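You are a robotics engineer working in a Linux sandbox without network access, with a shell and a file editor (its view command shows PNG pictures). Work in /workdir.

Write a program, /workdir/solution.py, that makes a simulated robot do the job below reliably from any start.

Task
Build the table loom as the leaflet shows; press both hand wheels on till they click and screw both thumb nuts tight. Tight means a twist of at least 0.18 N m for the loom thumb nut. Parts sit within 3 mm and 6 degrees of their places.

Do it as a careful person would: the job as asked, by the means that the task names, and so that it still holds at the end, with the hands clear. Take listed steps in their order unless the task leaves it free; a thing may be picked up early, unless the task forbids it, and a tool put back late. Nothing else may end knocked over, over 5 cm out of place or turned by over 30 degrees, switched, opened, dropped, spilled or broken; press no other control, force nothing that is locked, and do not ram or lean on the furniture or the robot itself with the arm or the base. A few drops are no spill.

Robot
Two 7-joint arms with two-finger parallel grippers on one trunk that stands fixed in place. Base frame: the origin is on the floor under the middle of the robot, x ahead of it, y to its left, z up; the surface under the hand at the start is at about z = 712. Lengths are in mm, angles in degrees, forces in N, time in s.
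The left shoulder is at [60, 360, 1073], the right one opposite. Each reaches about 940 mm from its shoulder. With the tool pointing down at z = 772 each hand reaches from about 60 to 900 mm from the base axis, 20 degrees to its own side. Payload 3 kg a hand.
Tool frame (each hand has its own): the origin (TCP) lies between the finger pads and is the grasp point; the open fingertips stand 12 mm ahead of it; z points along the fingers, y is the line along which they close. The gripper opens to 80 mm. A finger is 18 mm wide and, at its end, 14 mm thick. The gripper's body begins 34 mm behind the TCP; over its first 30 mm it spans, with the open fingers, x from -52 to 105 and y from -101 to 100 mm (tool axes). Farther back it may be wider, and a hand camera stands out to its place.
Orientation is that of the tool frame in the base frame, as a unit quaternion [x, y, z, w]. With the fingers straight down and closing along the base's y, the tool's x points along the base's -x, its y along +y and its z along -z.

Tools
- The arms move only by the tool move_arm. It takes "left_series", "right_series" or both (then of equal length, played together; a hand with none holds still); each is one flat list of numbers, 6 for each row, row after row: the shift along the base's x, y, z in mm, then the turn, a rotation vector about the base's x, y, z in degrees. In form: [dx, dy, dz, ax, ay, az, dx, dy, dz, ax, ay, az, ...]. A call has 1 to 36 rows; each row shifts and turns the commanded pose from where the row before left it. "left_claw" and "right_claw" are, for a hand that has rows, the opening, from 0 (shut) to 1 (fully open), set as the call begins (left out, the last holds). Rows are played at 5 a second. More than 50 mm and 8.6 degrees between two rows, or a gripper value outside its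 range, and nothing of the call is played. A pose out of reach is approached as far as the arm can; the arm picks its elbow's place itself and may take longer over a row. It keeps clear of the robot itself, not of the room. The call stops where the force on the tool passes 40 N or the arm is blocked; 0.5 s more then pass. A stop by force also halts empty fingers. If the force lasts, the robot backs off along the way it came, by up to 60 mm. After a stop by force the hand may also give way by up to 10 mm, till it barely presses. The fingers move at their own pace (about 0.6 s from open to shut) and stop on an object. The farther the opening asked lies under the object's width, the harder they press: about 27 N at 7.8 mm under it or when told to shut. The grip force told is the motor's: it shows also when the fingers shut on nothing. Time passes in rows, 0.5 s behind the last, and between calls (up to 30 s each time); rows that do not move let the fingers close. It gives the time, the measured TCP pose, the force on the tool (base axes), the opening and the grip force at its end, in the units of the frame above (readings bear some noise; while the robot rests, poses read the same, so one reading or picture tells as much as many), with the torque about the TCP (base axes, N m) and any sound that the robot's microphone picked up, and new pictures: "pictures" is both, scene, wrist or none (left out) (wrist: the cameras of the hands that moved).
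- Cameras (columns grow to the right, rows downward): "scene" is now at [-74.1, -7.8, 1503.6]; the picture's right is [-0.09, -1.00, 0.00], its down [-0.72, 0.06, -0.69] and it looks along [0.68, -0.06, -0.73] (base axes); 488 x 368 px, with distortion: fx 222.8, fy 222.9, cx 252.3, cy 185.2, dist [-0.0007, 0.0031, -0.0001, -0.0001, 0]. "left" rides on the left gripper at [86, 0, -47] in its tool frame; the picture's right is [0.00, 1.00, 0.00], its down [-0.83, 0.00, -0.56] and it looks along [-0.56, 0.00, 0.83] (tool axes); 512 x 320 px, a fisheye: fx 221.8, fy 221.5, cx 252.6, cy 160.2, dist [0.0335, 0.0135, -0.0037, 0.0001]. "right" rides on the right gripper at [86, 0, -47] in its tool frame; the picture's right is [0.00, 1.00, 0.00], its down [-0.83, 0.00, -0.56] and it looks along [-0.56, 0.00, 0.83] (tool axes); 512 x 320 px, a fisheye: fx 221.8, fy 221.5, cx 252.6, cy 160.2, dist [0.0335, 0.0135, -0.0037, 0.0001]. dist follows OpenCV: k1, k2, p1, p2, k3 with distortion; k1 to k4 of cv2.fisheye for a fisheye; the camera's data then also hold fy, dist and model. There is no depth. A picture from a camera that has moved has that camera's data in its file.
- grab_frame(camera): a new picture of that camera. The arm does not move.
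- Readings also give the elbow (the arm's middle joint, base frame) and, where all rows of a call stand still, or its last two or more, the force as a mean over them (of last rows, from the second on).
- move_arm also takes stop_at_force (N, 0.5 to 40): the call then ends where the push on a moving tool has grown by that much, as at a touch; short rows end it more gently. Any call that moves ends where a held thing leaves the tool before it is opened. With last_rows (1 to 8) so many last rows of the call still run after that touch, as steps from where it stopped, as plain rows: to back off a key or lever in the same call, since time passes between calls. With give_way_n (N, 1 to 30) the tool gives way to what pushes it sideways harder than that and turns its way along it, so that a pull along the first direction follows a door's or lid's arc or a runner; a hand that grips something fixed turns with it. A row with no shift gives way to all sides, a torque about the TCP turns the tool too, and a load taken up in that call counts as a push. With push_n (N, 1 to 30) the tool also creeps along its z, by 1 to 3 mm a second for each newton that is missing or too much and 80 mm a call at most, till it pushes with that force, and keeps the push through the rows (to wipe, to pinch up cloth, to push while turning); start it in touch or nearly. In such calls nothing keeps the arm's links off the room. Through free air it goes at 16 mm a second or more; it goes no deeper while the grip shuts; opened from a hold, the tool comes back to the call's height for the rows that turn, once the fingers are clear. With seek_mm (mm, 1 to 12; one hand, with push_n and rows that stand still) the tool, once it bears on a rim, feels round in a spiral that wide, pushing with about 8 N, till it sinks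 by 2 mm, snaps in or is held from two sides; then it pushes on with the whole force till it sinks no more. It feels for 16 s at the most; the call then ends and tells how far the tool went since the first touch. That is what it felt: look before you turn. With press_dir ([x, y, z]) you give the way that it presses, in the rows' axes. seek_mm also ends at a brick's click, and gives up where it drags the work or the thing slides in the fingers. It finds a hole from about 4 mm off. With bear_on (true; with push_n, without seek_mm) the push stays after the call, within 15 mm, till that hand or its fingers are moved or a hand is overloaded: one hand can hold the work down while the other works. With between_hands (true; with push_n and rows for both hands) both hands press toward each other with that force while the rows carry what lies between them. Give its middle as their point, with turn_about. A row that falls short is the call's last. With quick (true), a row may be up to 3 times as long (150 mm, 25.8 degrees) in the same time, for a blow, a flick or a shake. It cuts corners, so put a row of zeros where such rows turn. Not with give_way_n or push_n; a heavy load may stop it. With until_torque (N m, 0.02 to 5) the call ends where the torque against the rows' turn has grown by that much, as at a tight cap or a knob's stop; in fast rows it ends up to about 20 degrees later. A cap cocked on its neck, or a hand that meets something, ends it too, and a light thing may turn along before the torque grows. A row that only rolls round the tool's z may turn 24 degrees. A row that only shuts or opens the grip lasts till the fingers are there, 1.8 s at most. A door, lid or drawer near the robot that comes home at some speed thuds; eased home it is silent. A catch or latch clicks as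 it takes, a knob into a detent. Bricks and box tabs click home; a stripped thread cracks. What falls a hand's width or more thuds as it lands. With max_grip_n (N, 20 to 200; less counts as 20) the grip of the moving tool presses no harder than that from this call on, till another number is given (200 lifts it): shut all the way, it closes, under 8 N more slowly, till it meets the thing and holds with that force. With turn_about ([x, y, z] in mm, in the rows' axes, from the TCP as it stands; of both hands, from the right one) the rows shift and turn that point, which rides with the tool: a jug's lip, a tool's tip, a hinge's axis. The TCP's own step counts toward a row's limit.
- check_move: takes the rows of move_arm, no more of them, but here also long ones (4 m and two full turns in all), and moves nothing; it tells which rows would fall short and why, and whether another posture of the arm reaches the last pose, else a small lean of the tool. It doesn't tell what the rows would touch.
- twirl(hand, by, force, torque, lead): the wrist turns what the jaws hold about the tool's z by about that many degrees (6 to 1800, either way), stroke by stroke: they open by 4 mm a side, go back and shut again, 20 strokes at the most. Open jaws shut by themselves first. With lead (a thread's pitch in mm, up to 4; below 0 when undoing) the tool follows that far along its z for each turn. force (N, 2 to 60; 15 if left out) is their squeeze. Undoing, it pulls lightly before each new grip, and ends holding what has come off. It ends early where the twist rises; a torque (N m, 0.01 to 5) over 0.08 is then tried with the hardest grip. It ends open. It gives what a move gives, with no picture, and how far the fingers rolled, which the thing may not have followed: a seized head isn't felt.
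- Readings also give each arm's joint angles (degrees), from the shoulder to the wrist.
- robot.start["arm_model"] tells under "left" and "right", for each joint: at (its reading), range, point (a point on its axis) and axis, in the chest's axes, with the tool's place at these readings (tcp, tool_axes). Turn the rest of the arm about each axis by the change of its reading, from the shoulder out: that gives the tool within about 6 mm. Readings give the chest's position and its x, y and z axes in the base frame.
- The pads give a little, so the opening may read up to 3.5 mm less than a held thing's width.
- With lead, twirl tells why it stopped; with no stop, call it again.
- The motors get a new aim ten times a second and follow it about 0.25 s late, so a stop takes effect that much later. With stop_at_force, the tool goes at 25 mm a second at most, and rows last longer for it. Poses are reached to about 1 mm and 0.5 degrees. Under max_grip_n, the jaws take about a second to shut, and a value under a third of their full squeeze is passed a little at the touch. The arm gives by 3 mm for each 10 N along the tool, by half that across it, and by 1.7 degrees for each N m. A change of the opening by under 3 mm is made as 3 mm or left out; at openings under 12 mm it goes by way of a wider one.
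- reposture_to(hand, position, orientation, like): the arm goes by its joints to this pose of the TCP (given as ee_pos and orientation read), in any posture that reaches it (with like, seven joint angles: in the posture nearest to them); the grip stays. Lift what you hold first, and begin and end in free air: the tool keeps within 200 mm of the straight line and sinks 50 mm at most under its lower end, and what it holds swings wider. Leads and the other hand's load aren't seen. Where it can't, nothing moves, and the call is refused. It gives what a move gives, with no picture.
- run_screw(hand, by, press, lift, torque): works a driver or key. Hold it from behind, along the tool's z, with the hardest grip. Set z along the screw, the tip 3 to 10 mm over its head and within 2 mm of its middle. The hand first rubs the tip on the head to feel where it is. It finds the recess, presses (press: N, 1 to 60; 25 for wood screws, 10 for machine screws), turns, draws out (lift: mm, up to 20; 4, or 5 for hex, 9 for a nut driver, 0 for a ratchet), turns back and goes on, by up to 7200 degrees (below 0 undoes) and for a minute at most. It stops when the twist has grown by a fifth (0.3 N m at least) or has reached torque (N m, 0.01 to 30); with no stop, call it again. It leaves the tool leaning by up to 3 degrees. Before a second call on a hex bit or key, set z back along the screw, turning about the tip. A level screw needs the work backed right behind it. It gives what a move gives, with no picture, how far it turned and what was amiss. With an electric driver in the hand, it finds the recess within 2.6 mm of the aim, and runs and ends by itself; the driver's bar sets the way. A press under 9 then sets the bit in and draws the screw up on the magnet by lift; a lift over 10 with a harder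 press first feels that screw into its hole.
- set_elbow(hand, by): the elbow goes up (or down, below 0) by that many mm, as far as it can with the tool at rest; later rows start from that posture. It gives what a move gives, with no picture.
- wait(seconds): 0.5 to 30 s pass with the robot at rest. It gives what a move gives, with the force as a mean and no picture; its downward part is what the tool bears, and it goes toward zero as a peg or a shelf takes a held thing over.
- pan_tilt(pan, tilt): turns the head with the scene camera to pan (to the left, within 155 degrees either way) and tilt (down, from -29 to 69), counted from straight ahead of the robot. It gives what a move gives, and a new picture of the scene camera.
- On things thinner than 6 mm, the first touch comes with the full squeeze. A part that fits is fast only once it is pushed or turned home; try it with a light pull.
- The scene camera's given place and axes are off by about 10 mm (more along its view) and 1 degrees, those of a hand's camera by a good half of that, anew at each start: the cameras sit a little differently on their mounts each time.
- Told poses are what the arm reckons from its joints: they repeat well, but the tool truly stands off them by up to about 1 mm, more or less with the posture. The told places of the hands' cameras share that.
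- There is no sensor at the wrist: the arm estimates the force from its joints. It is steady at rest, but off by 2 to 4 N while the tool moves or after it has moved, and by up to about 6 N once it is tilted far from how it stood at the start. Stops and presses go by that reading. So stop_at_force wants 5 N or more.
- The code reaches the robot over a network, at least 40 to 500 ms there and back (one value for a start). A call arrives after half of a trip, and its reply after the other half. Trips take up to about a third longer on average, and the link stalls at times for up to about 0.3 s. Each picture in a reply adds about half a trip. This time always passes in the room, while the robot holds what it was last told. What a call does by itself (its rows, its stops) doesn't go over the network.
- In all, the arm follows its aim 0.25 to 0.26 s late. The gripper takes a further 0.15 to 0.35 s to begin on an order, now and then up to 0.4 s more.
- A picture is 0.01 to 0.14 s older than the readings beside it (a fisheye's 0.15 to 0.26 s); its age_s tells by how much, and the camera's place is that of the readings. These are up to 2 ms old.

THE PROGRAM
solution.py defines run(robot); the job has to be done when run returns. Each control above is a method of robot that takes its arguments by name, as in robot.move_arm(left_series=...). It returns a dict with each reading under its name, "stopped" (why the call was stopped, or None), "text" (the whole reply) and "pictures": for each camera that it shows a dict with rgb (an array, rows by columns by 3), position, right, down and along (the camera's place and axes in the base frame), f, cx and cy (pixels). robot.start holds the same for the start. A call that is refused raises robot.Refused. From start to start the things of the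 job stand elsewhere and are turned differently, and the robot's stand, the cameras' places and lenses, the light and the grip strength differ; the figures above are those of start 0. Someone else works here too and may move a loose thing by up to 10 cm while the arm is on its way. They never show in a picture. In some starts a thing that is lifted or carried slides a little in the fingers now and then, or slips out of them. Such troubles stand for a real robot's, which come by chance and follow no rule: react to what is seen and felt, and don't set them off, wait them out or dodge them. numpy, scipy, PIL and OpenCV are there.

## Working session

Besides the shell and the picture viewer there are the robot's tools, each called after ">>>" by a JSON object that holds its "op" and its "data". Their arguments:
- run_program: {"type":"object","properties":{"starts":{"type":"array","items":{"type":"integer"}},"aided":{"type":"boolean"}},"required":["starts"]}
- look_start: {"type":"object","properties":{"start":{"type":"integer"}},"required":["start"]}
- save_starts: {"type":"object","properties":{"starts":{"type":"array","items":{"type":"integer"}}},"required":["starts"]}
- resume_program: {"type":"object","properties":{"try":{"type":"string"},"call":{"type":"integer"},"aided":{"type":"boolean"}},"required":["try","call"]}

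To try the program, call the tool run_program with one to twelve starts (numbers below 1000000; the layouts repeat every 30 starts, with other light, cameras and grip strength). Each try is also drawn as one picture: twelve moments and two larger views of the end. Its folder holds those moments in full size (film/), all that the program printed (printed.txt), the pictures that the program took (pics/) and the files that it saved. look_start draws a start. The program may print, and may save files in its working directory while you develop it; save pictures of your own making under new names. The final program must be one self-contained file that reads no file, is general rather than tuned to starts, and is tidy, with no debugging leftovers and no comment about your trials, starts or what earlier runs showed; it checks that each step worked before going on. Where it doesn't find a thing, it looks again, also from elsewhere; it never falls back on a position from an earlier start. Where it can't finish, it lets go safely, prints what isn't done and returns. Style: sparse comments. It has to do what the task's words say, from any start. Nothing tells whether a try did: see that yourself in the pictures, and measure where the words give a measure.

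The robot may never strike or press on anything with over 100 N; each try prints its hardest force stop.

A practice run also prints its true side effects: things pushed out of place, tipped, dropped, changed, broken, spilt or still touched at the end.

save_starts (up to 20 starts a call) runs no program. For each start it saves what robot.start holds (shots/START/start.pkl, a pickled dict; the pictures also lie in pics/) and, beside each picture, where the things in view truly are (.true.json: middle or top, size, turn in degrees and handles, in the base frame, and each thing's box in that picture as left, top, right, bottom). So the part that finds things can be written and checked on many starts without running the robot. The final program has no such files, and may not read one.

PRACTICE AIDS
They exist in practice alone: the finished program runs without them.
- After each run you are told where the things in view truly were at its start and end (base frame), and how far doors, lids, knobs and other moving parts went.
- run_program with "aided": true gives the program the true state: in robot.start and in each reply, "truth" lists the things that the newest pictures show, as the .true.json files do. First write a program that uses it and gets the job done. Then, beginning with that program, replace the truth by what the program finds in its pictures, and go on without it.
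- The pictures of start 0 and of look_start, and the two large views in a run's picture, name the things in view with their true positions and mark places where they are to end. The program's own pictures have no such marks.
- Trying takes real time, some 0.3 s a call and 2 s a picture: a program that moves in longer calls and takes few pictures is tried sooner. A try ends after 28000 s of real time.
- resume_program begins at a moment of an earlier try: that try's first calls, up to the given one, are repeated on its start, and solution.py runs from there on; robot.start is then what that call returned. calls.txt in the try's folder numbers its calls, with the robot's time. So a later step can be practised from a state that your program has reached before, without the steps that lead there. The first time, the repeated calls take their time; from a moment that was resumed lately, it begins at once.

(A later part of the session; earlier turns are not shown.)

```bash
cd /workdir; for f in dev/ld.py dev/x0.py dev/x8.py dev/x4.py dev/two.py dev/t5.py up.py tab.py; do echo "#### $f"; cat $f; done; ls runs/014_start0 runs/014_start0/pics start0/pics; ls shots/0
```

```text
#### dev/ld.py
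import os,glob,pickle,time,sys; os.chdir('/workdir')
for f in sorted(glob.glob('src/*.py'))+['dev/am.py']: exec(compile(open(f).read(),f,'exec'))
np.set_printoptions(precision=2,suppress=True,linewidth=170)
def save(n,im): cv2.imwrite(n,np.ascontiguousarray(im[...,::-1]))
def tile(ims,cols):
    w=max(i.shape[1] for i in ims);h=max(i.shape[0] for i in ims); r=(len(ims)+cols-1)//cols
    o=np.zeros((h*r,w*cols,3),np.uint8)
    for k,i in enumerate(ims): o[(k//cols)*h:(k//cols)*h+i.shape[0],(k%cols)*w:(k%cols)*w+i.shape[1]]=i
    return o
def spose(s):
    st=s['state']; n=s['cam']; T=shift(st[n+'_ee_pos']); T[:3,:3]=Rotation.from_quat(st[n+'_orientation']).as_matrix(); return T
def mkview(s,offset=np.eye(4)): return View(s,offset,fingers(spose(s),s['state'][s['cam']+'_width']))
def draw(v,things,others=(),sc=2,gamma=.75,most=4000):
    im=cv2.resize((255*(v.image/255.)**gamma).astype(np.uint8),None,fx=sc,fy=sc,interpolation=cv2.INTER_CUBIC)
    if things:
        e=Edges(v,things,others,most)
        for u,r in zip((e.pixel+.5)*sc,e.rim):
            if sc>3: cv2.circle(im,(int(u[0]),int(u[1])),1,(0,255,0) if r else (255,0,255),-1)
            else: im[int(u[1]),int(u[0])]=(0,255,0) if r else (255,0,255)
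    return im
def crop(v,things,others=(),sc=4,r=45,c=None):
    im=draw(v,things,others,sc); u=(v.project(things[0].middle if c is None else c)+.5)*sc
    return cv2.getRectSubPix(im,(2*r*sc,2*r*sc),(round(float(u[0]))-.5,round(float(u[1]))-.5))[::-1,::-1]
#### dev/x0.py
import pickle
np.set_printoptions(precision=1,suppress=True,linewidth=150)
class Ex:
    def __init__(s,robot):
        s.L=Link(robot); s.l=Arm(s.L,'left'); s.r=Arm(s.L,'right'); s.shots=[]
    def shot(s,a,tag,names=()):
        r=s.L.call('grab_frame',camera=a.name); p=r['pictures'][a.name]
        s.shots.append(dict(p,tag=tag,cam=a.name,truth=r.get('truth'),state={k:v for k,v in s.L.state.items() if k not in('pictures','truth','arm_model')}))
        pickle.dump(s.shots,open('shots.pkl','wb'))
        for t in r.get('truth') or []:
            if any(n in t['name'] for n in names): print('   T',t['name'],t['centre'],t['yaw'],t['tilt'],t['foot_top_z'])
    def rep(s,a,tag):
        extra=[l for l in s.L.state['text'].split('\n') if not l.startswith(('time','left_','right_','chest','head','left joints','right joints'))]
        print(tag,a.pose[:3,3],'F',a.force,'M',a.reading('ft_torque').tolist(),'w',a.width,a.reading('gripper_force'),'t',s.L.state['time'],extra)
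    def over(s,a,T,z=930,**k):
        up=a.aim.copy(); up[2,3]=max(z,up[2,3]); o=T.copy(); o[2,3]=z
        st=a.go(up,o,T,**k)
        if st: s.rep(a,'STOP')
    def pick(s,a,G,op,tag):
        s.over(a,shift(0,0,40)@G,opening=op); a.go(G,pace=15); a.settle(G); s.rep(a,tag+' at'); a.grip(0); s.rep(a,tag+' shut')
        a.go(shift(0,0,30)@G,pace=10); s.rep(a,tag+' lifted')
    def place(s,a,G,h,tag,op,names=(),z=960,F=8):
        s.over(a,shift(0,0,h)@G,z); a.settle(shift(0,0,h)@G); s.rep(a,tag+' over'); s.shot(a,tag+' over',names)
        a.go(shift(0,0,-h-4)@a.aim,pace=3,stop_at_force=F); s.rep(a,tag+' down'); print('    miss',step(G,a.pose))
        a.grip(op); a.go(shift(0,0,60)@a.aim,pace=20); s.shot(a,tag+' done',names)
#### dev/x8.py
SURVEY=[(-60,340,0,12,250),(-60,230,-75,52,265),(-70,270,60,45,265),(50,190,10,25,245),(-100,90,0,10,225),(70,40,-20,50,270),(20,20,-90,28,225),(-130,110,-150,30,245)]
def run(robot):
    e=Ex(robot); l,r=e.l,e.r
    K,sc=find_mat([View(p) for p in robot.start['pictures'].values()],712)
    e.shots.append(dict(tag='kit',K=K,cam=None,start={k:v for k,v in robot.start.items()}))
    r.go(tool([420,-540,1000]))
    for a,s in((l,1),(r,-1)):
        for x,y,yaw,t,d in SURVEY:
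            T=K@facing([x,s*y,0],s*yaw,t,d); back=unit((a.chain.point[0]-T[:3,3])*[1,1,0])
            C=[shift(back*k)@T for k in range(0,200,20)]; m=a.chain.solve(C)[1]; T=C[int(np.argmax(m>5))]
            a.go(T,rest=2); e.rep(a,'s'); e.shot(a,'survey')
        a.go(tool([420,s*540,1000]))
#### dev/x4.py
def presser(K,y,roll,lean,yaw):
    T=turn(X,roll)@turn(Y,-lean)@tool([0,0,0],yaw); tip=apply(T,box(9,14,(12,))); w=np.exp((tip[:,0]-tip[:,0].max())/.5); c=w@tip/w.sum(); c[0]=tip[:,0].max()
    return K@shift(np.array([-92,y,30])-c)@T
def run(robot):
    robot.start.setdefault('arm_model',AM)
    e=Ex(robot); l,r=e.l,e.r
    LO=shift(715,-110,732)
    e.over(r,tool([500,-420,950]))
    g=tool([0,0,8],0,20)
    g=tool([-1,0,3],0,20)
    e.pick(r,shift(580,-344,738)@g,46,'wheel')
    G=LO@shift(-83,100,30.5)@g
    P=shift(-16,0,0)@G
    e.over(r,shift(0,0,60)@P); r.go(P,pace=10); r.settle(P); e.rep(r,'wheel before'); e.shot(r,'wheel before',['wheel','beam'])
    r.go(shift(16,0,0)@r.aim,pace=2,stop_at_force=5); e.rep(r,'wheel touch'); e.shot(r,'wheel touch',['wheel','beam','side'])
    r.grip(52); r.go(shift(-25,0,0)@r.aim); r.go(shift(0,0,60)@r.aim); e.shot(r,'wheel on',['wheel','beam','side'])
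    H=LO@tool([60,0,92],90,-25)
    e.over(r,shift(0,0,50)@H,opening=35); r.go(H,pace=10); r.settle(H); r.grip(0); e.rep(r,'hold')
    for y,how in((-100,(-15,45,180)),(100,(0,30,-60))):
        PP=presser(LO,y,*how)
        e.over(l,shift(-50,20,40)@PP,opening=0,z=860); l.go(shift(-8,0,0)@PP,pace=10); l.settle(shift(-8,0,0)@PP); e.rep(l,'press at'); print(step(l.pose,PP),l.reading('joint angles'))
        if norm(step(l.pose,PP))>12: return
        e.shot(l,'press',['wheel','beam','side'])
        l.go(shift(5,0,0)@l.aim)
        for k in range(20):
            l.go(shift(1,0,0)@l.aim)
            e.rep(l,'  push'); print('        hold',r.pose[:3,3],r.force)
            if l.force[0]<-30 or 'click' in e.L.state['text'] or e.L.state['stopped']: break
        e.shot(l,'wheel pushed',['wheel','beam','side']); e.shot(r,'wheel pushed',['wheel','beam','side'])
        l.go(shift(-25,0,0)@l.aim,pace=5); l.go(shift(-40,20,40)@l.aim)
    e.over(l,tool([450,400,1000]),900)
    r.grip(35); r.go(shift(0,0,60)@r.aim,pace=15); e.over(r,tool([620,-110,900])); e.shot(r,'end',['wheel','beam','side','key'])
#### dev/two.py
import os; os.chdir('/workdir')
for f in('src/a_geom.py','src/b_parts.py','src/c_arm.py','dev/am.py'): exec(open(f).read())
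np.set_printoptions(precision=1,suppress=True,linewidth=170)
def hand(w):
    h=w/2
    return Boxes.around(mirrored([box(9,(h,h+14),(-6,12)),box(10,(h+1,h+20),(-15,-6)),box(10.5,(h+1,h+26),(-35,-15))],1)+
      [box(21,102,(-48,-34)),box(27,102,(-60,-48)),box(32,102,(-110,-60)),box((-52,-28),15,(-80,-45)),box((72,105),15,(-80,-43)),box((30,100),15,(-125,-65)),box(48,48,(-260,-110))])
C={k:Chain(AM[k],shift(0,0,1073.2)) for k in AM}
def balls(c,q,T):
    R,p=np.eye(3),np.zeros(3); P=[];A=[]
    for point,axis,a in zip(c.point,c.axis,q-c.at):
        P.append(R@point+p);A.append(R@axis); R=R@turn(axis,a)[:3,:3]; p=P[-1]-R@point
    w=P[4]; B=[(w+A[4]*d,60) for d in(0,70,140,210,280,350)]+[(w+A[5]*s*60+A[4]*d,50) for s in(-1,1) for d in(0,80,160)]
    B+=[(apply(T,[0,0,-z]),55) for z in(130,190,250)]+[(apply(T,[0,y,-70]),40) for y in(-70,0,70)]+[(apply(T,[85,0,-65]),25),(apply(T,[0,0,-10]),25)]
    return np.array([np.r_[a,b] for a,b in B])
def apart(a,b): return (norm(a[:,None,:3]-b[:,:3])-a[:,None,3]-b[:,3]).min()
def world(K):
    t=[(BASE,K),(MAT,K)]+[(h,K) for h in HOLDERS]
    for x in(-60,60):
        t.append((SHAPES['side'],K@shift(x,0,0)@turn(Z,90)))
        for y in(-100,100): t.append((SHAPES['key'],K@shift(x,y,51)@turn(Z,90)))
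    for y in(170,225): t.append((SHAPES['heddle'],K@shift(25,y,-14)))
    t.append((SHAPES['bar'],K@shift(-172,30,-1)@turn(Z,90)))
    for y in(-100,100): t+=[(SHAPES['wheel'],K@shift(-82,y,30)),(SHAPES['beam'],K@shift(0,y,30))]
    return Boxes.join([s.boxes.at(T) for s,T in t])
def cands(name,poses,W,w):
    q,m=C[name].solve([p for _,p in poses]); H=hand(w); out=[]
    for (tag,T),qq,mm in zip(poses,q,m):
        if mm<0: continue
        g=H.at(T).gaps(W); g=g[6:].min() if g[:6].min()>0 else -1
        if g>3: out.append((tag,T,qq,mm,g,balls(C[name],qq,T)))
    return out
for off in(0,-100):
  K=shift(715,-110+off,732); W=world(K)
  for y in(-100,100):
    hold=[(('barrel',x,roll,lean,yaw),K@shift(x,y,30)@turn(X,roll)@turn(Y,-lean)@tool([0,0,3],yaw)) for x in(-20,0,20,34) for roll in range(-40,41,10) for lean in(-20,-10,0,15,30) for yaw in(0,180)]
    press=[]
    for yaw in range(-180,180,15):
      for roll in range(-45,46,15):
        for lean in(15,30,45,60):
            T=turn(X,roll)@turn(Y,-lean)@tool([0,0,0],yaw); tip=apply(T,box(9,14,(12,))); w=np.exp((tip[:,0]-tip[:,0].max())/.5); c=w@tip/w.sum(); c[0]=tip[:,0].max()
            press.append(((roll,lean,yaw),K@shift(np.array([-93,y,30])-c)@T))
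    for hn,pn in(('left','right'),('right','left')):
        Hc=cands(hn,hold,W,36); Pc=cands(pn,press,W,0)
        res=sorted([(min(apart(h[5],p[5])/4,h[3]*1.5+3,p[3]*1.5+3,h[4]*2,p[4]*2),apart(h[5],p[5]),h[0],h[3],h[4],p[0],p[3],p[4]) for h in Hc for p in Pc],reverse=True)
        print(off,y,'hold',hn,len(Hc),len(Pc))
        for r in res[:4]: print('   ',[round(float(v),1) if not isinstance(v,tuple) else v for v in r])
#### dev/t5.py
exec(open('/workdir/dev/ld.py').read())
I=np.eye(4)
TH=[Thing('mat',I,MAT),Thing('base',I,BASE)]+[Thing('holder',I,h) for h in HOLDERS]+[Thing(k,T) for k,T in NESTS]
out={}
for d in sorted(glob.glob('runs/014_*')):
    S=pickle.load(open(d+'/shots.pkl','rb')); K=S[0]['K']
    for h in('left','right'):
        V=[mkview(s) for s in S if s['cam']==h]; t=time.time()
        off,kit,sup=calibrate(V,TH,K); out[d,h]=(off,kit)
        print(d[9:],h,step(I,off),step(I,kit),round(sup,2),round(time.time()-t,1),DBG[0].round(1))
pickle.dump(out,open('dev/cal14.pkl','wb'))
#### up.py
import sys
from PIL import Image
# usage: up.py out scale in1 [in2 ...] [box=l,t,r,b] [cols=n]
out=sys.argv[1]; s=float(sys.argv[2]); fs=[a for a in sys.argv[3:] if '=' not in a]
kw=dict(a.split('=') for a in sys.argv[3:] if '=' in a)
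ims=[Image.open(f).convert('RGB') for f in fs]
if 'box' in kw: ims=[i.crop(tuple(map(int,kw['box'].split(',')))) for i in ims]
if 'rot' in kw: ims=[i.rotate(int(kw['rot']),expand=True) for i in ims]
ims=[i.resize((int(i.width*s),int(i.height*s)),Image.LANCZOS) for i in ims]
c=int(kw.get('cols',1)); r=(len(ims)+c-1)//c
w=max(i.width for i in ims);h=max(i.height for i in ims)
o=Image.new('RGB',(w*c,h*r))
for k,i in enumerate(ims): o.paste(i,((k%c)*w,(k//c)*h))
o.save(out)
#### tab.py
import json,glob,sys,pickle
for s in range(30):
    seen={}
    fs=glob.glob(f'shots/{s}/pics/*.true.json')
    if not fs: continue
    for f in fs:
        for t in json.load(open(f))['things']:
            seen[(t['name'],tuple(t['centre']))]=t
    print('---',s)
    for k in sorted(seen):
        t=seen[k]
        if s<2 or any(w in k[0] for w in('key','nut','shuttle','top bar')) or not any(w in k[0] for w in('loom','heddle')): print('  ',k[0],[int(x) for x in t['centre']],t['yaw'],t['tilt'],t['foot_top_z'],{a:b for a,b in t.items() if a not in('name','centre','size','yaw','tilt','foot_top_z','box')} or '')
runs/014_start0:
calls.txt
film
film.png
pics
printed.txt
shots.pkl
solution.py

runs/014_start0/pics:
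000_left.json
000_left.png
000_right.json
000_right.png
000_scene.json
000_scene.png
004_left.json
004_left.png
006_left.json
006_left.png
009_left.json
009_left.png
011_left.json
011_left.png
014_left.json
014_left.png
016_left.json
016_left.png
019_left.json
019_left.png
021_left.json
021_left.png
025_right.json
025_right.png
028_right.json
028_right.png
031_right.json
031_right.png
033_right.json
033_right.png
036_right.json
036_right.png
038_right.json
038_right.png
041_right.json
041_right.png
043_right.json
043_right.png

start0/pics:
000_left.json
000_left.png
000_right.json
000_right.png
000_scene.json
000_scene.png
pics
start.pkl
```

```bash
cd /workdir; for f in dev/x1.py dev/x2.py dev/x3.py dev/x5.py dev/x6.py dev/x7.py; do echo "#### $f"; cat $f; done
```

```text
#### dev/x1.py
def run(robot):
    e=Ex(robot); l,r=e.l,e.r
    LO=shift(715,-110,732)
    r.go(tool([500,-420,1000]))
    g=tool([0,0,92],0,0)
    e.pick(l,shift(665,235,728)@g,35,'side1')
    e.place(l,LO@shift(-60,0,0)@turn(Z,-90)@g,16,'side1',35,['side'],1000)
    e.over(l,tool([450,400,1000]),1000)
    g=tool([0,0,92],0,15)
    e.pick(r,shift(665,175,728)@g,35,'side2')
    e.place(r,LO@shift(60,0,0)@turn(Z,90)@g,16,'side2',35,['side'],1000)
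    for y0,y1 in((-285,100),(-345,-100)):
        g=tool([0,0,4],0,0)
        e.pick(r,shift(735,y0,731)@g,45,'beam')
        e.place(r,LO@shift(0,y1,31)@g,32,'beam',40,['beam'])
    e.over(r,tool([620,-110,900]))
    e.shot(r,'end',['side','beam'])
#### dev/x2.py
def run(robot):
    robot.start.setdefault('arm_model',AM)
    e=Ex(robot); l,r=e.l,e.r
    LO=shift(715,-110,732)
    g=tool([0,0,8],0,10)
    e.pick(r,shift(606,-14,731)@turn(Z,-21)@g,36,'key')
    e.place(r,LO@shift(-60,-100,51)@turn(Z,90)@g,20,'key',30,['key'])
    e.over(r,tool([500,-420,950]))
    for p,yaw,sx in (((514,191,731),-42,-60),((511,139,731),-61,60)):
        g=tool([0,0,8],0,10 if sx<0 else 20)
        e.pick(l,shift(p)@turn(Z,yaw)@g,36,'key')
        e.place(l,LO@shift(sx+1.2,100,51)@turn(Z,-90)@g,20,'key',30,['key'])
    e.over(l,tool([450,400,1000]),1000)
    for y0,y1 in((-284,-100),(-344,100)):
        g=tool([0,0,3],0,10)
        e.pick(r,shift(580,y0,738)@g,46,'wheel')
        G=LO@shift(-83,y1,30)@turn(X,-np.sign(y1)*28)@g
        P=shift(-18,0,0)@G
        e.over(r,P); r.settle(P); e.rep(r,'wheel before'); e.shot(r,'wheel before',['wheel','beam'])
        r.go(shift(24,0,0)@r.aim,pace=3,stop_at_force=7); e.rep(r,'wheel touch'); e.shot(r,'wheel touch',['wheel','beam','side'])
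        for k in range(12):
            r.go(shift(1,0,0)@r.aim); e.rep(r,'wheel push')
            if r.force[0]<-26: break
        e.shot(r,'wheel pushed',['wheel','beam','side'])
        r.go(shift(-3,0,0)@r.aim); e.rep(r,'wheel back')
        r.grip(52); r.go(shift(-25,0,0)@r.aim); r.go(shift(0,0,60)@r.aim); e.shot(r,'wheel done',['wheel','beam','side'])
#### dev/x3.py
def run(robot):
    robot.start.setdefault('arm_model',AM)
    e=Ex(robot); l,r=e.l,e.r
    LO=shift(715,-110,732)
    for y0,y1 in((-284,-100),(-344,100)):
        g=tool([0,0,3],0,10)
        e.pick(r,shift(580,y0,738)@g,46,'wheel')
        G=LO@shift(-83,y1,30.5)@turn(X,-np.sign(y1)*28)@g
        if y1>0: G=shift(0,1.5,0)@G
        P=shift(-16,0,0)@G
        e.over(r,P); r.settle(P); e.rep(r,'wheel before'); e.shot(r,'wheel before',['wheel','beam'])
        r.go(shift(16,0,0)@r.aim,pace=2,stop_at_force=5); e.rep(r,'wheel touch'); e.shot(r,'wheel touch',['wheel','beam','side'])
        r.grip(52); r.go(shift(-25,0,0)@r.aim); r.go(shift(0,0,60)@r.aim); e.shot(r,'wheel on',['wheel','beam','side'])
        if y1<0:
            hold,press=r,l
            H=LO@tool([20,y1,34],0,0); PP=LO@shift(-83-9-16,y1+4,38)@turn(X,-25)@tool([0,0,0],0,30)
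        else:
            hold,press=l,r
            H=LO@shift(20,y1,30)@turn(X,-15)@tool([0,0,4],0,0); PP=LO@shift(-83-9-16,y1,36)@tool([0,0,0],0,25)
            e.over(r,tool([500,-200,900]))
        e.over(hold,H,opening=40); hold.settle(H); hold.grip(0); e.rep(hold,'hold')
        e.over(press,shift(-10,0,0)@PP,opening=0,z=880); e.rep(press,'press at'); print(step(press.pose,PP),press.reading('joint angles'))
        press.go(shift(20,0,0)@press.aim,pace=3,stop_at_force=5); e.rep(press,'press touch')
        e.shot(hold,'hold',['wheel','beam','side']);e.shot(press,'press')
        for k in range(14):
            dh=float(np.clip(H[0,3]-hold.pose[0,3],-1,1))-0.3
            rr=e.L.call('move_arm',**{press.name+'_series':[1,0,0,0,0,0],hold.name+'_series':[dh,0,0,0,0,0]})
            press.aim=shift(1,0,0)@press.aim; hold.aim=shift(dh,0,0)@hold.aim
            e.rep(press,'  push'); print('        hold',hold.pose[:3,3],hold.force,hold.aim[0,3])
            if press.force[0]<-32 or 'click' in rr['text'] or rr['stopped']: break
        print({k:v for k,v in rr.items() if not k.startswith(('left','right','truth','text'))})
        e.shot(hold,'wheel pushed',['wheel','beam','side'])
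        a,b=(press.pose-press.aim)[0,3],(hold.pose-hold.aim)[0,3]
        e.L.call('move_arm',**{press.name+'_series':[a/3,0,0,0,0,0]*3,hold.name+'_series':[b/3,0,0,0,0,0]*3}); press.aim=press.pose; hold.aim=hold.pose
        press.go(shift(-25,0,0)@press.aim); e.rep(hold,'hold end'); hold.grip(40)
        press.go(shift(-40,0,120)@press.aim); hold.go(shift(0,0,100)@hold.aim); e.shot(hold,'wheel done',['wheel','beam','side'])
        e.over(l,tool([450,400,1000]),900)
#### dev/x5.py
def run(robot):
    robot.start.setdefault('arm_model',AM)
    e=Ex(robot); l,r=e.l,e.r
    LO=shift(717.4,-111,732)
    for y0,y1 in((-404,62),(-454,-62)):
        g=tool([0,0,5],0,0)
        e.pick(r,shift(737,y0,726)@turn(X,-12)@g,30,'rod')
        e.place(r,LO@shift(0,y1,43)@g,22,'rod',22,['rod'])
    for y0,y1 in((60,-16),(115,16)):
        g=tool([0,0,76],0,10)
        a=l if y0==115 or True else r
        e.over(r,tool([500,-420,950]))
        e.pick(a,shift(741,y0,718)@g,30,'heddle')
        e.place(a,LO@shift(0,y1,22)@g,86,'heddle',20,['heddle'],1000)
    e.over(l,tool([450,400,1000]),1000)
    g=tool([0,0,3],0,0)
    e.pick(r,shift(544.3,-81,731)@turn(Z,90)@g,66,'bar')
    e.place(r,LO@shift(0,0,107)@g,27,'bar',66,['bar','side'])
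    e.pick(r,shift(525,-459,724.5)@tool([0,0,7.5],90),40,'nut')
    G=LO@shift(-60,0,123+6.5+4)@tool([0,0,7.5],20)
    e.over(r,G); r.settle(G); e.shot(r,'nut over',['nut'])
    r.go(shift(0,0,-16)@r.aim,pace=1.5,stop_at_force=5); e.rep(r,'nut down'); e.shot(r,'nut down',['nut'])
    for k in range(5):
        e.L.call('twirl',hand='right',by=720,force=15,torque=0.25,lead=1.0); e.rep(r,'twirl'); r.aim=r.pose
        print({k:v for k,v in e.L.state.items() if not k.startswith(('left','right','truth','text','pictures','arm_model','chest'))})
        e.shot(r,'twirled',['nut','bar'])
        if e.L.state['stopped']: break
#### dev/x6.py
def true(e,a,name):
    e.shot(a,'look',[name]); t=[t for t in e.shots[-1]['truth'] if name in t['name']][0]
    return shift(t['centre'])@turn(Z,t['yaw'])
def run(robot):
    robot.start.setdefault('arm_model',AM)
    e=Ex(robot); l,r=e.l,e.r
    LO=shift(717.6,-109,732)
    e.over(l,tool([450,400,1000]),1000)
    g=tool([0,0,3],0,0)
    e.over(r,tool([544,-80,860],90)); B=true(e,r,'bar')
    e.pick(r,B@turn(Z,90)@g,66,'bar')
    e.place(r,LO@shift(0,0,107)@g,27,'bar',66,['bar','side'])
    e.over(r,tool([560,-430,850],20)); N=true(e,r,'nut'); e.over(r,tool(N[:3,3]+[0,0,60],90),800); N=true(e,r,'nut')
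    e.pick(r,shift(N[0,3],N[1,3],724.5)@tool([0,0,7.5],90),40,'nut')
    G=LO@shift(-60,0,123+6.5+4)@tool([0,0,7.5],20)
    e.over(r,G); r.settle(G); e.shot(r,'nut over',['nut','side'])
    r.go(shift(0,0,-16)@r.aim,pace=1.5,stop_at_force=5); e.rep(r,'nut down'); e.shot(r,'nut down',['nut'])
    for k in range(5):
        rr=e.L.call('twirl',hand='right',by=540,force=15,torque=0.25,lead=1.0); e.rep(r,'twirl'); r.aim=r.pose
        e.shot(r,'twirled',['nut','bar'])
        if e.L.state['stopped']: break
#### dev/x7.py
def true(e,a,name):
    e.shot(a,'look',[name]); t=[t for t in e.shots[-1]['truth'] if name in t['name']][0]
    return shift(t['centre'])@turn(Z,t['yaw'])
def run(robot):
    robot.start.setdefault('arm_model',AM)
    e=Ex(robot); l,r=e.l,e.r
    LO=shift(717.6,-109,732)
    e.L.call('wait',seconds=2); N=true(e,r,'nut')
    e.pick(r,shift(N[0,3],N[1,3],724.5)@tool([0,0,7.5],90),40,'nut')
    G=LO@shift(-60,0,123+6.5+4)@tool([0,0,7.5],20)
    e.over(r,G); r.settle(G); e.shot(r,'nut over',['nut','side'])
    r.go(shift(0,0,-16)@r.aim,pace=1.5,stop_at_force=5); e.rep(r,'nut down'); e.shot(r,'nut down',['nut'])
    for k in range(5):
        rr=e.L.call('twirl',hand='right',by=540,force=15,torque=0.25,lead=1.0); e.rep(r,'twirl'); r.aim=r.pose
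        e.shot(r,'twirled',['nut','bar'])
        if e.L.state['stopped']: break
```

View /workdir/start0/pics/000_scene.png

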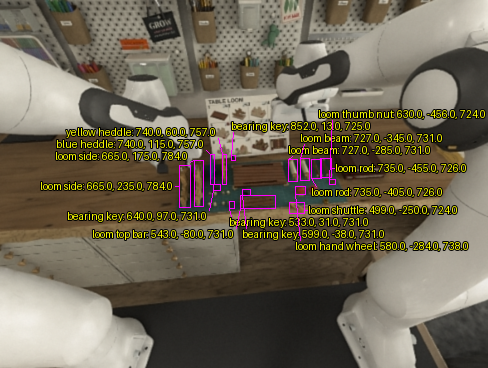

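```bash
cd /workdir; python3 up.py tmp/a.png 1 $(ls runs/014_start0/pics/0[0-9][0-9]_left.png | tail -8) $(ls runs/014_start0/pics/0[0-9][0-9]_right.png | tail -8) cols=4 rot=180; python3 - <<'E'
import pickle
S=pickle.load(open('/workdir/runs/014_start0/shots.pkl','rb'))
print(S[1].keys()); print(S[1]['truth'][:3]); print(S[0]['start'].keys())
E
python3 tab.py | grep -v "loom side\|beam\|rod\|heddle\|wheel\|top bar" | awk '{printf "%s | ", $0} /---/{print ""}' | sed 's/bearing //g; s/loom //g; s/thumb //g; s/   / /g' | cut -c1-420
```

```text
dict_keys(['position', 'right', 'down', 'along', 'f', 'cx', 'cy', 'fy', 'dist', 'model', 'age_s', 'rgb', 'tag', 'cam', 'truth', 'state'])
[{'name': 'loom side', 'centre': [665.0, 235.0, 784.0], 'size': [244.0, 12.0, 133.0], 'yaw': 0.0, 'tilt': 0, 'foot_top_z': [718.0, 851.0]}, {'name': 'loom side', 'centre': [665.0, 175.0, 784.0], 'size': [244.0, 12.0, 133.0], 'yaw': 0.0, 'tilt': 0, 'foot_top_z': [718.0, 851.0]}, {'name': 'loom beam', 'centre': [727.0, -285.0, 731.0], 'size': [26.0, 26.0, 153.0], 'yaw': -90.0, 'tilt': 90, 'foot_top_z': [717.0, 744.0]}]
dict_keys(['stopped', 'text', 'time', 'left_ee_pos', 'left_orientation', 'left_wrist_force', 'left_ft_torque', 'left_width', 'left_gripper_force', 'left_joint angles', 'left_elbow', 'right_ee_pos', 'right_orientation', 'right_wrist_force', 'right_ft_torque', 'right_width', 'right_gripper_force', 'right_joint angles', 'right_elbow', 'chest position', 'chest axes', 'head pan, tilt', 'truth', 'pictures', 'arm_model'])
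--- 0 | 
 key [533, 31, 731] -11.0 0 [718.0, 744.0]  |  key [599, -38, 731] 64.0 0 [718.0, 744.0]  |  key [640, 97, 731] 103.0 0 [718.0, 744.0]  |  key [852, 13, 725] 146.0 90 [712.0, 738.0]  |  shuttle [499, -250, 724] -40.0 13 [708.0, 740.0]  |  nut [630, -456, 724] 71.0 0 [718.0, 731.0]  | --- 1 | 
 key [578, 67, 731] 150.0 0 [718.0, 744.0]  |  key [604, -132, 731] -47.0 0 [718.0, 744.0]  |  key [614, 306, 721] 4.0 90 [712.0, 730.0]  |  key [632, 206, 731] 1.0 0 [718.0, 744.0]  |  shuttle [511, 103, 726] -11.0 0 [718.0, 735.0]  |  nut [544, -424, 724] 41.0 0 [718.0, 731.0]  | --- 2 | 
 key [516, 120, 731] -105.0 0 [718.0, 744.0]  |  key [645, 108, 731] -70.0 0 [718.0, 744.0]  |  key [652, 299, 725] 153.0 90 [712.0, 738.0]  |  key [833, 42, 725] 0.0 0 [712.0, 738.0]  |  shuttle [513, -243, 726] -13.0 0 [718.0, 735.0]  |  nut [512, -343, 724] 123.0 0 [718.0, 731.0]  | --- 3 | 
 key [511, 208, 731] -76.0 0 [718.0, 745.0]  |  key [589, 40, 731] 167.0 0 [718.0, 744.0]  |  key [611, -155, 731] -127.0 0 [718.0, 744.0]  |  key [615, 80, 731] 178.0 0 [718.0, 744.0]  |  shuttle [827, -182, 724] 178.0 22 [712.0, 737.0]  |  nut [621, -477, 724] 38.0 0 [718.0, 731.0]  | --- 4 | 
 key [496, 48, 725] 82.0 0 [712.0, 738.0]  |  key [513, -62, 731] -116.0 0 [718.0, 744.0]  |  key [585, -76, 731] 11.0 0 [718.0, 744.0]  |  key [828, -134, 725] -92.0 0 [712.0, 738.0]  |  shuttle [546, -548, 726] 56.0 0 [718.0, 735.0]  |  nut [834, -571, 718] 144.0 0 [712.0, 725.0]  | --- 5 | 
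 key [501, 41, 725] -78.0 0 [712.0, 738.0]  |  key [596, 284, 725] 0.0 0 [712.0, 738.0]  |  key [689, 146, 731] -178.0 0 [718.0, 744.0]  |  key [835, 35, 725] 106.0 0 [712.0, 738.0]  |  shuttle [508, -210, 726] 40.0 14 [710.0, 742.0]  |  nut [605, -430, 724] -90.0 0 [718.0, 731.0]  | --- 6 | 
 key [514, 35, 731] -171.0 0 [718.0, 744.0]  |  key [585, 42, 731] -102.0 0 [718.0, 744.0]  |  key [595, -207, 731] 51.0 0 [718.0, 744.0]  |  key [630, 73, 731] 119.0 0 [718.0, 744.0]  |  shuttle [613, -286, 726] 179.0 0 [718.0, 735.0]  |  nut [699, -498, 719] 1.0 8 [711.0, 728.0]  | --- 7 | 
 key [539, 81, 731] 37.0 0 [718.0, 744.0]  |  key [603, -41, 731] -47.0 0 [718.0, 744.0]  |  key [605, -140, 731] -24.0 0 [718.0, 744.0]  |  key [852, -131, 721] -84.0 90 [712.0, 730.0]  |  shuttle [562, -404, 726] -89.0 0 [718.0, 735.0]  |  nut [499, -473, 719] -21.0 7 [711.0, 728.0]  | --- 8 | 
 key [587, 42, 731] 132.0 0 [718.0, 744.0]  |  key [600, -51, 731] -144.0 0 [718.0, 744.0]  |  key [611, 300, 725] 168.0 90 [712.0, 738.0]  |  key [612, -102, 731] 70.0 0 [718.0, 744.0]  |  shuttle [519, -234, 726] 142.0 0 [718.0, 735.0]  |  nut [639, -446, 724] 15.0 0 [718.0, 731.0]  | --- 9 | 
 key [511, 20, 731] 162.0 0 [718.0, 745.0]  |  key [513, 88, 731] 118.0 0 [718.0, 745.0]  |  key [655, 304, 721] -170.0 90 [712.0, 730.0]  |  key [851, -17, 721] 116.0 90 [712.0, 730.0]  |  shuttle [548, -213, 726] -121.0 0 [718.0, 735.0]  |  nut [626, -448, 724] 89.0 0 [718.0, 731.0]  | --- 10 | 
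 key [520, 146, 731] 6.0 0 [718.0, 744.0]  |  key [566, 62, 731] 93.0 0 [718.0, 744.0]  |  key [597, -151, 731] -71.0 0 [718.0, 744.0]  |  key [610, -33, 731] -52.0 0 [718.0, 744.0]  |  shuttle [514, -203, 726] 97.0 0 [718.0, 735.0]  |  nut [614, -394, 724] 19.0 0 [718.0, 731.0]  | --- 11 | 
 key [576, 114, 727] 109.0 90 [718.0, 736.0]  |  key [603, 20, 731] 105.0 0 [718.0, 744.0]  |  key [637, 133, 731] -139.0 0 [718.0, 744.0]  |  key [834, -22, 725] 1.0 0 [712.0, 738.0]  |  shuttle [534, -224, 726] -174.0 0 [718.0, 735.0]  |  nut [515, -326, 724] 148.0 0 [718.0, 731.0]  | --- 12 | 
 key [515, 141, 731] -144.0 0 [718.0, 744.0]  |  key [599, 27, 731] 119.0 0 [718.0, 744.0]  |  key [604, -16, 731] -106.0 0 [718.0, 744.0]  |  key [607, 281, 725] 8.0 0 [712.0, 738.0]  |  shuttle [519, -347, 726] -16.0 0 [718.0, 735.0]  |  nut [580, -228, 724] 131.0 0 [718.0, 731.0]  | --- 13 | 
 key [501, 28, 725] 38.0 0 [712.0, 739.0]  |  key [568, 46, 731] -176.0 0 [718.0, 744.0]  |  key [579, -11, 731] 38.0 0 [718.0, 744.0]  |  key [609, -96, 731] 15.0 0 [718.0, 744.0]  |  shuttle [527, -321, 726] -164.0 0 [718.0, 735.0]  |  nut [619, -493, 724] 88.0 0 [718.0, 731.0]  | --- 14 | 
 key [495, 129, 725] -84.0 0 [712.0, 738.0]  |  key [498, 57, 725] -28.0 0 [712.0, 738.0]  |  key [569, 57, 731] -156.0 0 [718.0, 744.0]  |  key [593, 285, 725] 88.0 0 [712.0, 738.0]  |  shuttle [599, -167, 726] -170.0 0 [718.0, 735.0]  |  nut [516, -321, 724] -91.0 0 [718.0, 731.0]  | --- 15 | 
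 key [502, 121, 725] -78.0 0 [712.0, 738.0]  |  key [563, 90, 731] -105.0 0 [718.0, 744.0]  |  key [603, -45, 731] -60.0 0 [718.0, 744.0]  |  key [612, 287, 725] -90.0 43 [706.0, 744.0]  |  shuttle [511, -228, 726] -112.0 0 [718.0, 735.0]  |  nut [573, -473, 724] -101.0 0 [718.0, 731.0]  | --- 16 | 
 key [500, 42, 725] -143.0 0 [712.0, 738.0]  |  key [568, 102, 731] -117.0 0 [718.0, 744.0]  |  key [645, 281, 725] 130.0 0 [712.0, 738.0]  |  key [853, -77, 721] 98.0 90 [712.0, 730.0]  |  shuttle [521, -375, 726] -162.0 0 [718.0, 735.0]  |  nut [603, -489, 724] -96.0 0 [718.0, 731.0]  | --- 17 | 
 key [501, 175, 725] 29.0 0 [712.0, 738.0]  |  key [514, 133, 731] -101.0 0 [718.0, 744.0]  |  key [593, 30, 731] -10.0 0 [718.0, 744.0]  |  key [704, 284, 725] -134.0 0 [712.0, 738.0]  |  shuttle [511, -313, 726] 93.0 0 [718.0, 735.0]  |  nut [582, -225, 724] -32.0 0 [718.0, 731.0]  | --- 18 | 
 key [512, 56, 731] 127.0 0 [718.0, 745.0]  |  key [550, 55, 732] -90.0 0 [718.0, 745.0]  |  key [578, 120, 731] -90.0 0 [718.0, 744.0]  |  key [635, 51, 731] 149.0 0 [718.0, 744.0]  |  shuttle [539, -210, 726] 130.0 0 [718.0, 735.0]  |  nut [612, -495, 722] -75.0 40 [707.0, 737.0]  | --- 19 | 
 key [503, 85, 725] -103.0 0 [712.0, 739.0]  |  key [583, 128, 731] -135.0 0 [718.0, 744.0]  |  key [596, 283, 725] 147.0 0 [712.0, 738.0]  |  key [849, -9, 725] -2.0 90 [712.0, 738.0]  |  shuttle [514, -208, 726] -20.0 0 [718.0, 735.0]  |  nut [533, -383, 724] 41.0 0 [718.0, 731.0]  | --- 20 | 
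 key [571, 18, 731] 1.0 0 [718.0, 744.0]  |  key [585, 101, 731] -15.0 90 [718.0, 744.0]  |  key [594, -127, 731] 71.0 0 [718.0, 744.0]  |  key [656, 291, 725] -106.0 90 [712.0, 738.0]  |  shuttle [571, -193, 726] 101.0 0 [718.0, 735.0]  |  nut [526, -299, 724] -47.0 0 [718.0, 731.0]  | --- 21 | 
 key [523, -58, 731] -141.0 0 [718.0, 744.0]  |  key [527, 27, 731] -173.0 0 [718.0, 744.0]  |  key [575, -3, 731] -159.0 0 [718.0, 744.0]  |  key [580, 38, 731] 89.0 0 [718.0, 744.0]  |  shuttle [575, -310, 726] -90.0 0 [718.0, 735.0]  |  nut [540, -404, 724] 177.0 0 [718.0, 731.0]  | --- 22 | 
 key [511, 139, 731] -61.0 0 [718.0, 745.0]  |  key [514, 191, 731] 138.0 0 [718.0, 744.0]  |  key [606, -14, 731] -21.0 0 [718.0, 744.0]  |  key [630, 95, 731] -146.0 0 [718.0, 744.0]  |  shuttle [575, -210, 726] -90.0 0 [718.0, 735.0]  |  nut [523, -458, 724] 155.0 0 [718.0, 731.0]  | --- 23 | 
 key [496, -20, 725] -28.0 0 [712.0, 738.0]  |  key [593, 54, 731] -90.0 0 [718.0, 744.0]  |  key [604, 218, 731] 146.0 0 [718.0, 744.0]  |  key [615, -207, 731] 86.0 0 [718.0, 744.0]  |  shuttle [575, -260, 726] -90.0 0 [718.0, 735.0]  |  nut [522, -385, 724] 28.0 0 [718.0, 731.0]  | --- 24 | 
 key [511, 131, 731] -84.0 0 [718.0, 745.0]  |  key [566, 136, 731] 149.0 0 [718.0, 744.0]  |  key [598, -59, 731] 132.0 0 [718.0, 744.0]  |  key [631, 61, 731] -116.0 0 [718.0, 744.0]  |  shuttle [575, -210, 726] -90.0 0 [718.0, 735.0]  |  nut [531, -463, 724] 154.0 0 [718.0, 731.0]  | --- 25 | 
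 key [593, 121, 731] -46.0 0 [718.0, 744.0]  |  key [604, -132, 731] -62.0 0 [718.0, 744.0]  |  key [610, -49, 731] 137.0 0 [718.0, 744.0]  |  key [637, 304, 725] 30.0 90 [712.0, 738.0]  |  shuttle [502, 90, 724] -177.0 21 [712.0, 736.0]  |  nut [500, -392, 719] 33.0 7 [711.0, 728.0]  | --- 26 | 
 key [512, 118, 731] -163.0 0 [718.0, 744.0]  |  key [561, 36, 731] 142.0 2 [718.0, 745.0]  |  key [601, -68, 731] -116.0 0 [718.0, 744.0]  |  key [602, -9, 731] 149.0 0 [718.0, 744.0]  |  shuttle [575, -210, 726] -90.0 0 [718.0, 735.0]  |  nut [613, -488, 724] 101.0 0 [718.0, 731.0]  | --- 27 | 
 key [499, 157, 725] -58.0 0 [712.0, 738.0]  |  key [587, 137, 731] 89.0 0 [718.0, 744.0]  |  key [622, -269, 731] 139.0 0 [718.0, 744.0]  |  key [630, 73, 731] -2.0 0 [718.0, 744.0]  |  shuttle [608, -178, 726] 167.0 0 [718.0, 735.0]  |  nut [588, -480, 724] -29.0 0 [718.0, 731.0]  | --- 28 | 
 key [495, 202, 725] 8.0 0 [712.0, 738.0]  |  key [525, 68, 731] -49.0 0 [718.0, 744.0]  |  key [569, 114, 731] -169.0 0 [718.0, 744.0]  |  key [598, -76, 731] 43.0 0 [718.0, 744.0]  |  shuttle [519, -238, 726] -62.0 0 [718.0, 735.0]  |  nut [605, -182, 724] -13.0 0 [718.0, 731.0]  | --- 29 | 
 key [537, 96, 731] -145.0 2 [718.0, 745.0]  |  key [580, 58, 731] -84.0 0 [718.0, 744.0]  |  key [604, 8, 731] 139.0 0 [718.0, 744.0]  |  key [606, -44, 731] 155.0 0 [718.0, 744.0]  |  shuttle [535, -207, 726] -100.0 0 [718.0, 735.0]  |  nut [515, -446, 724] -70.0 0 [718.0, 731.0]  | 
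```

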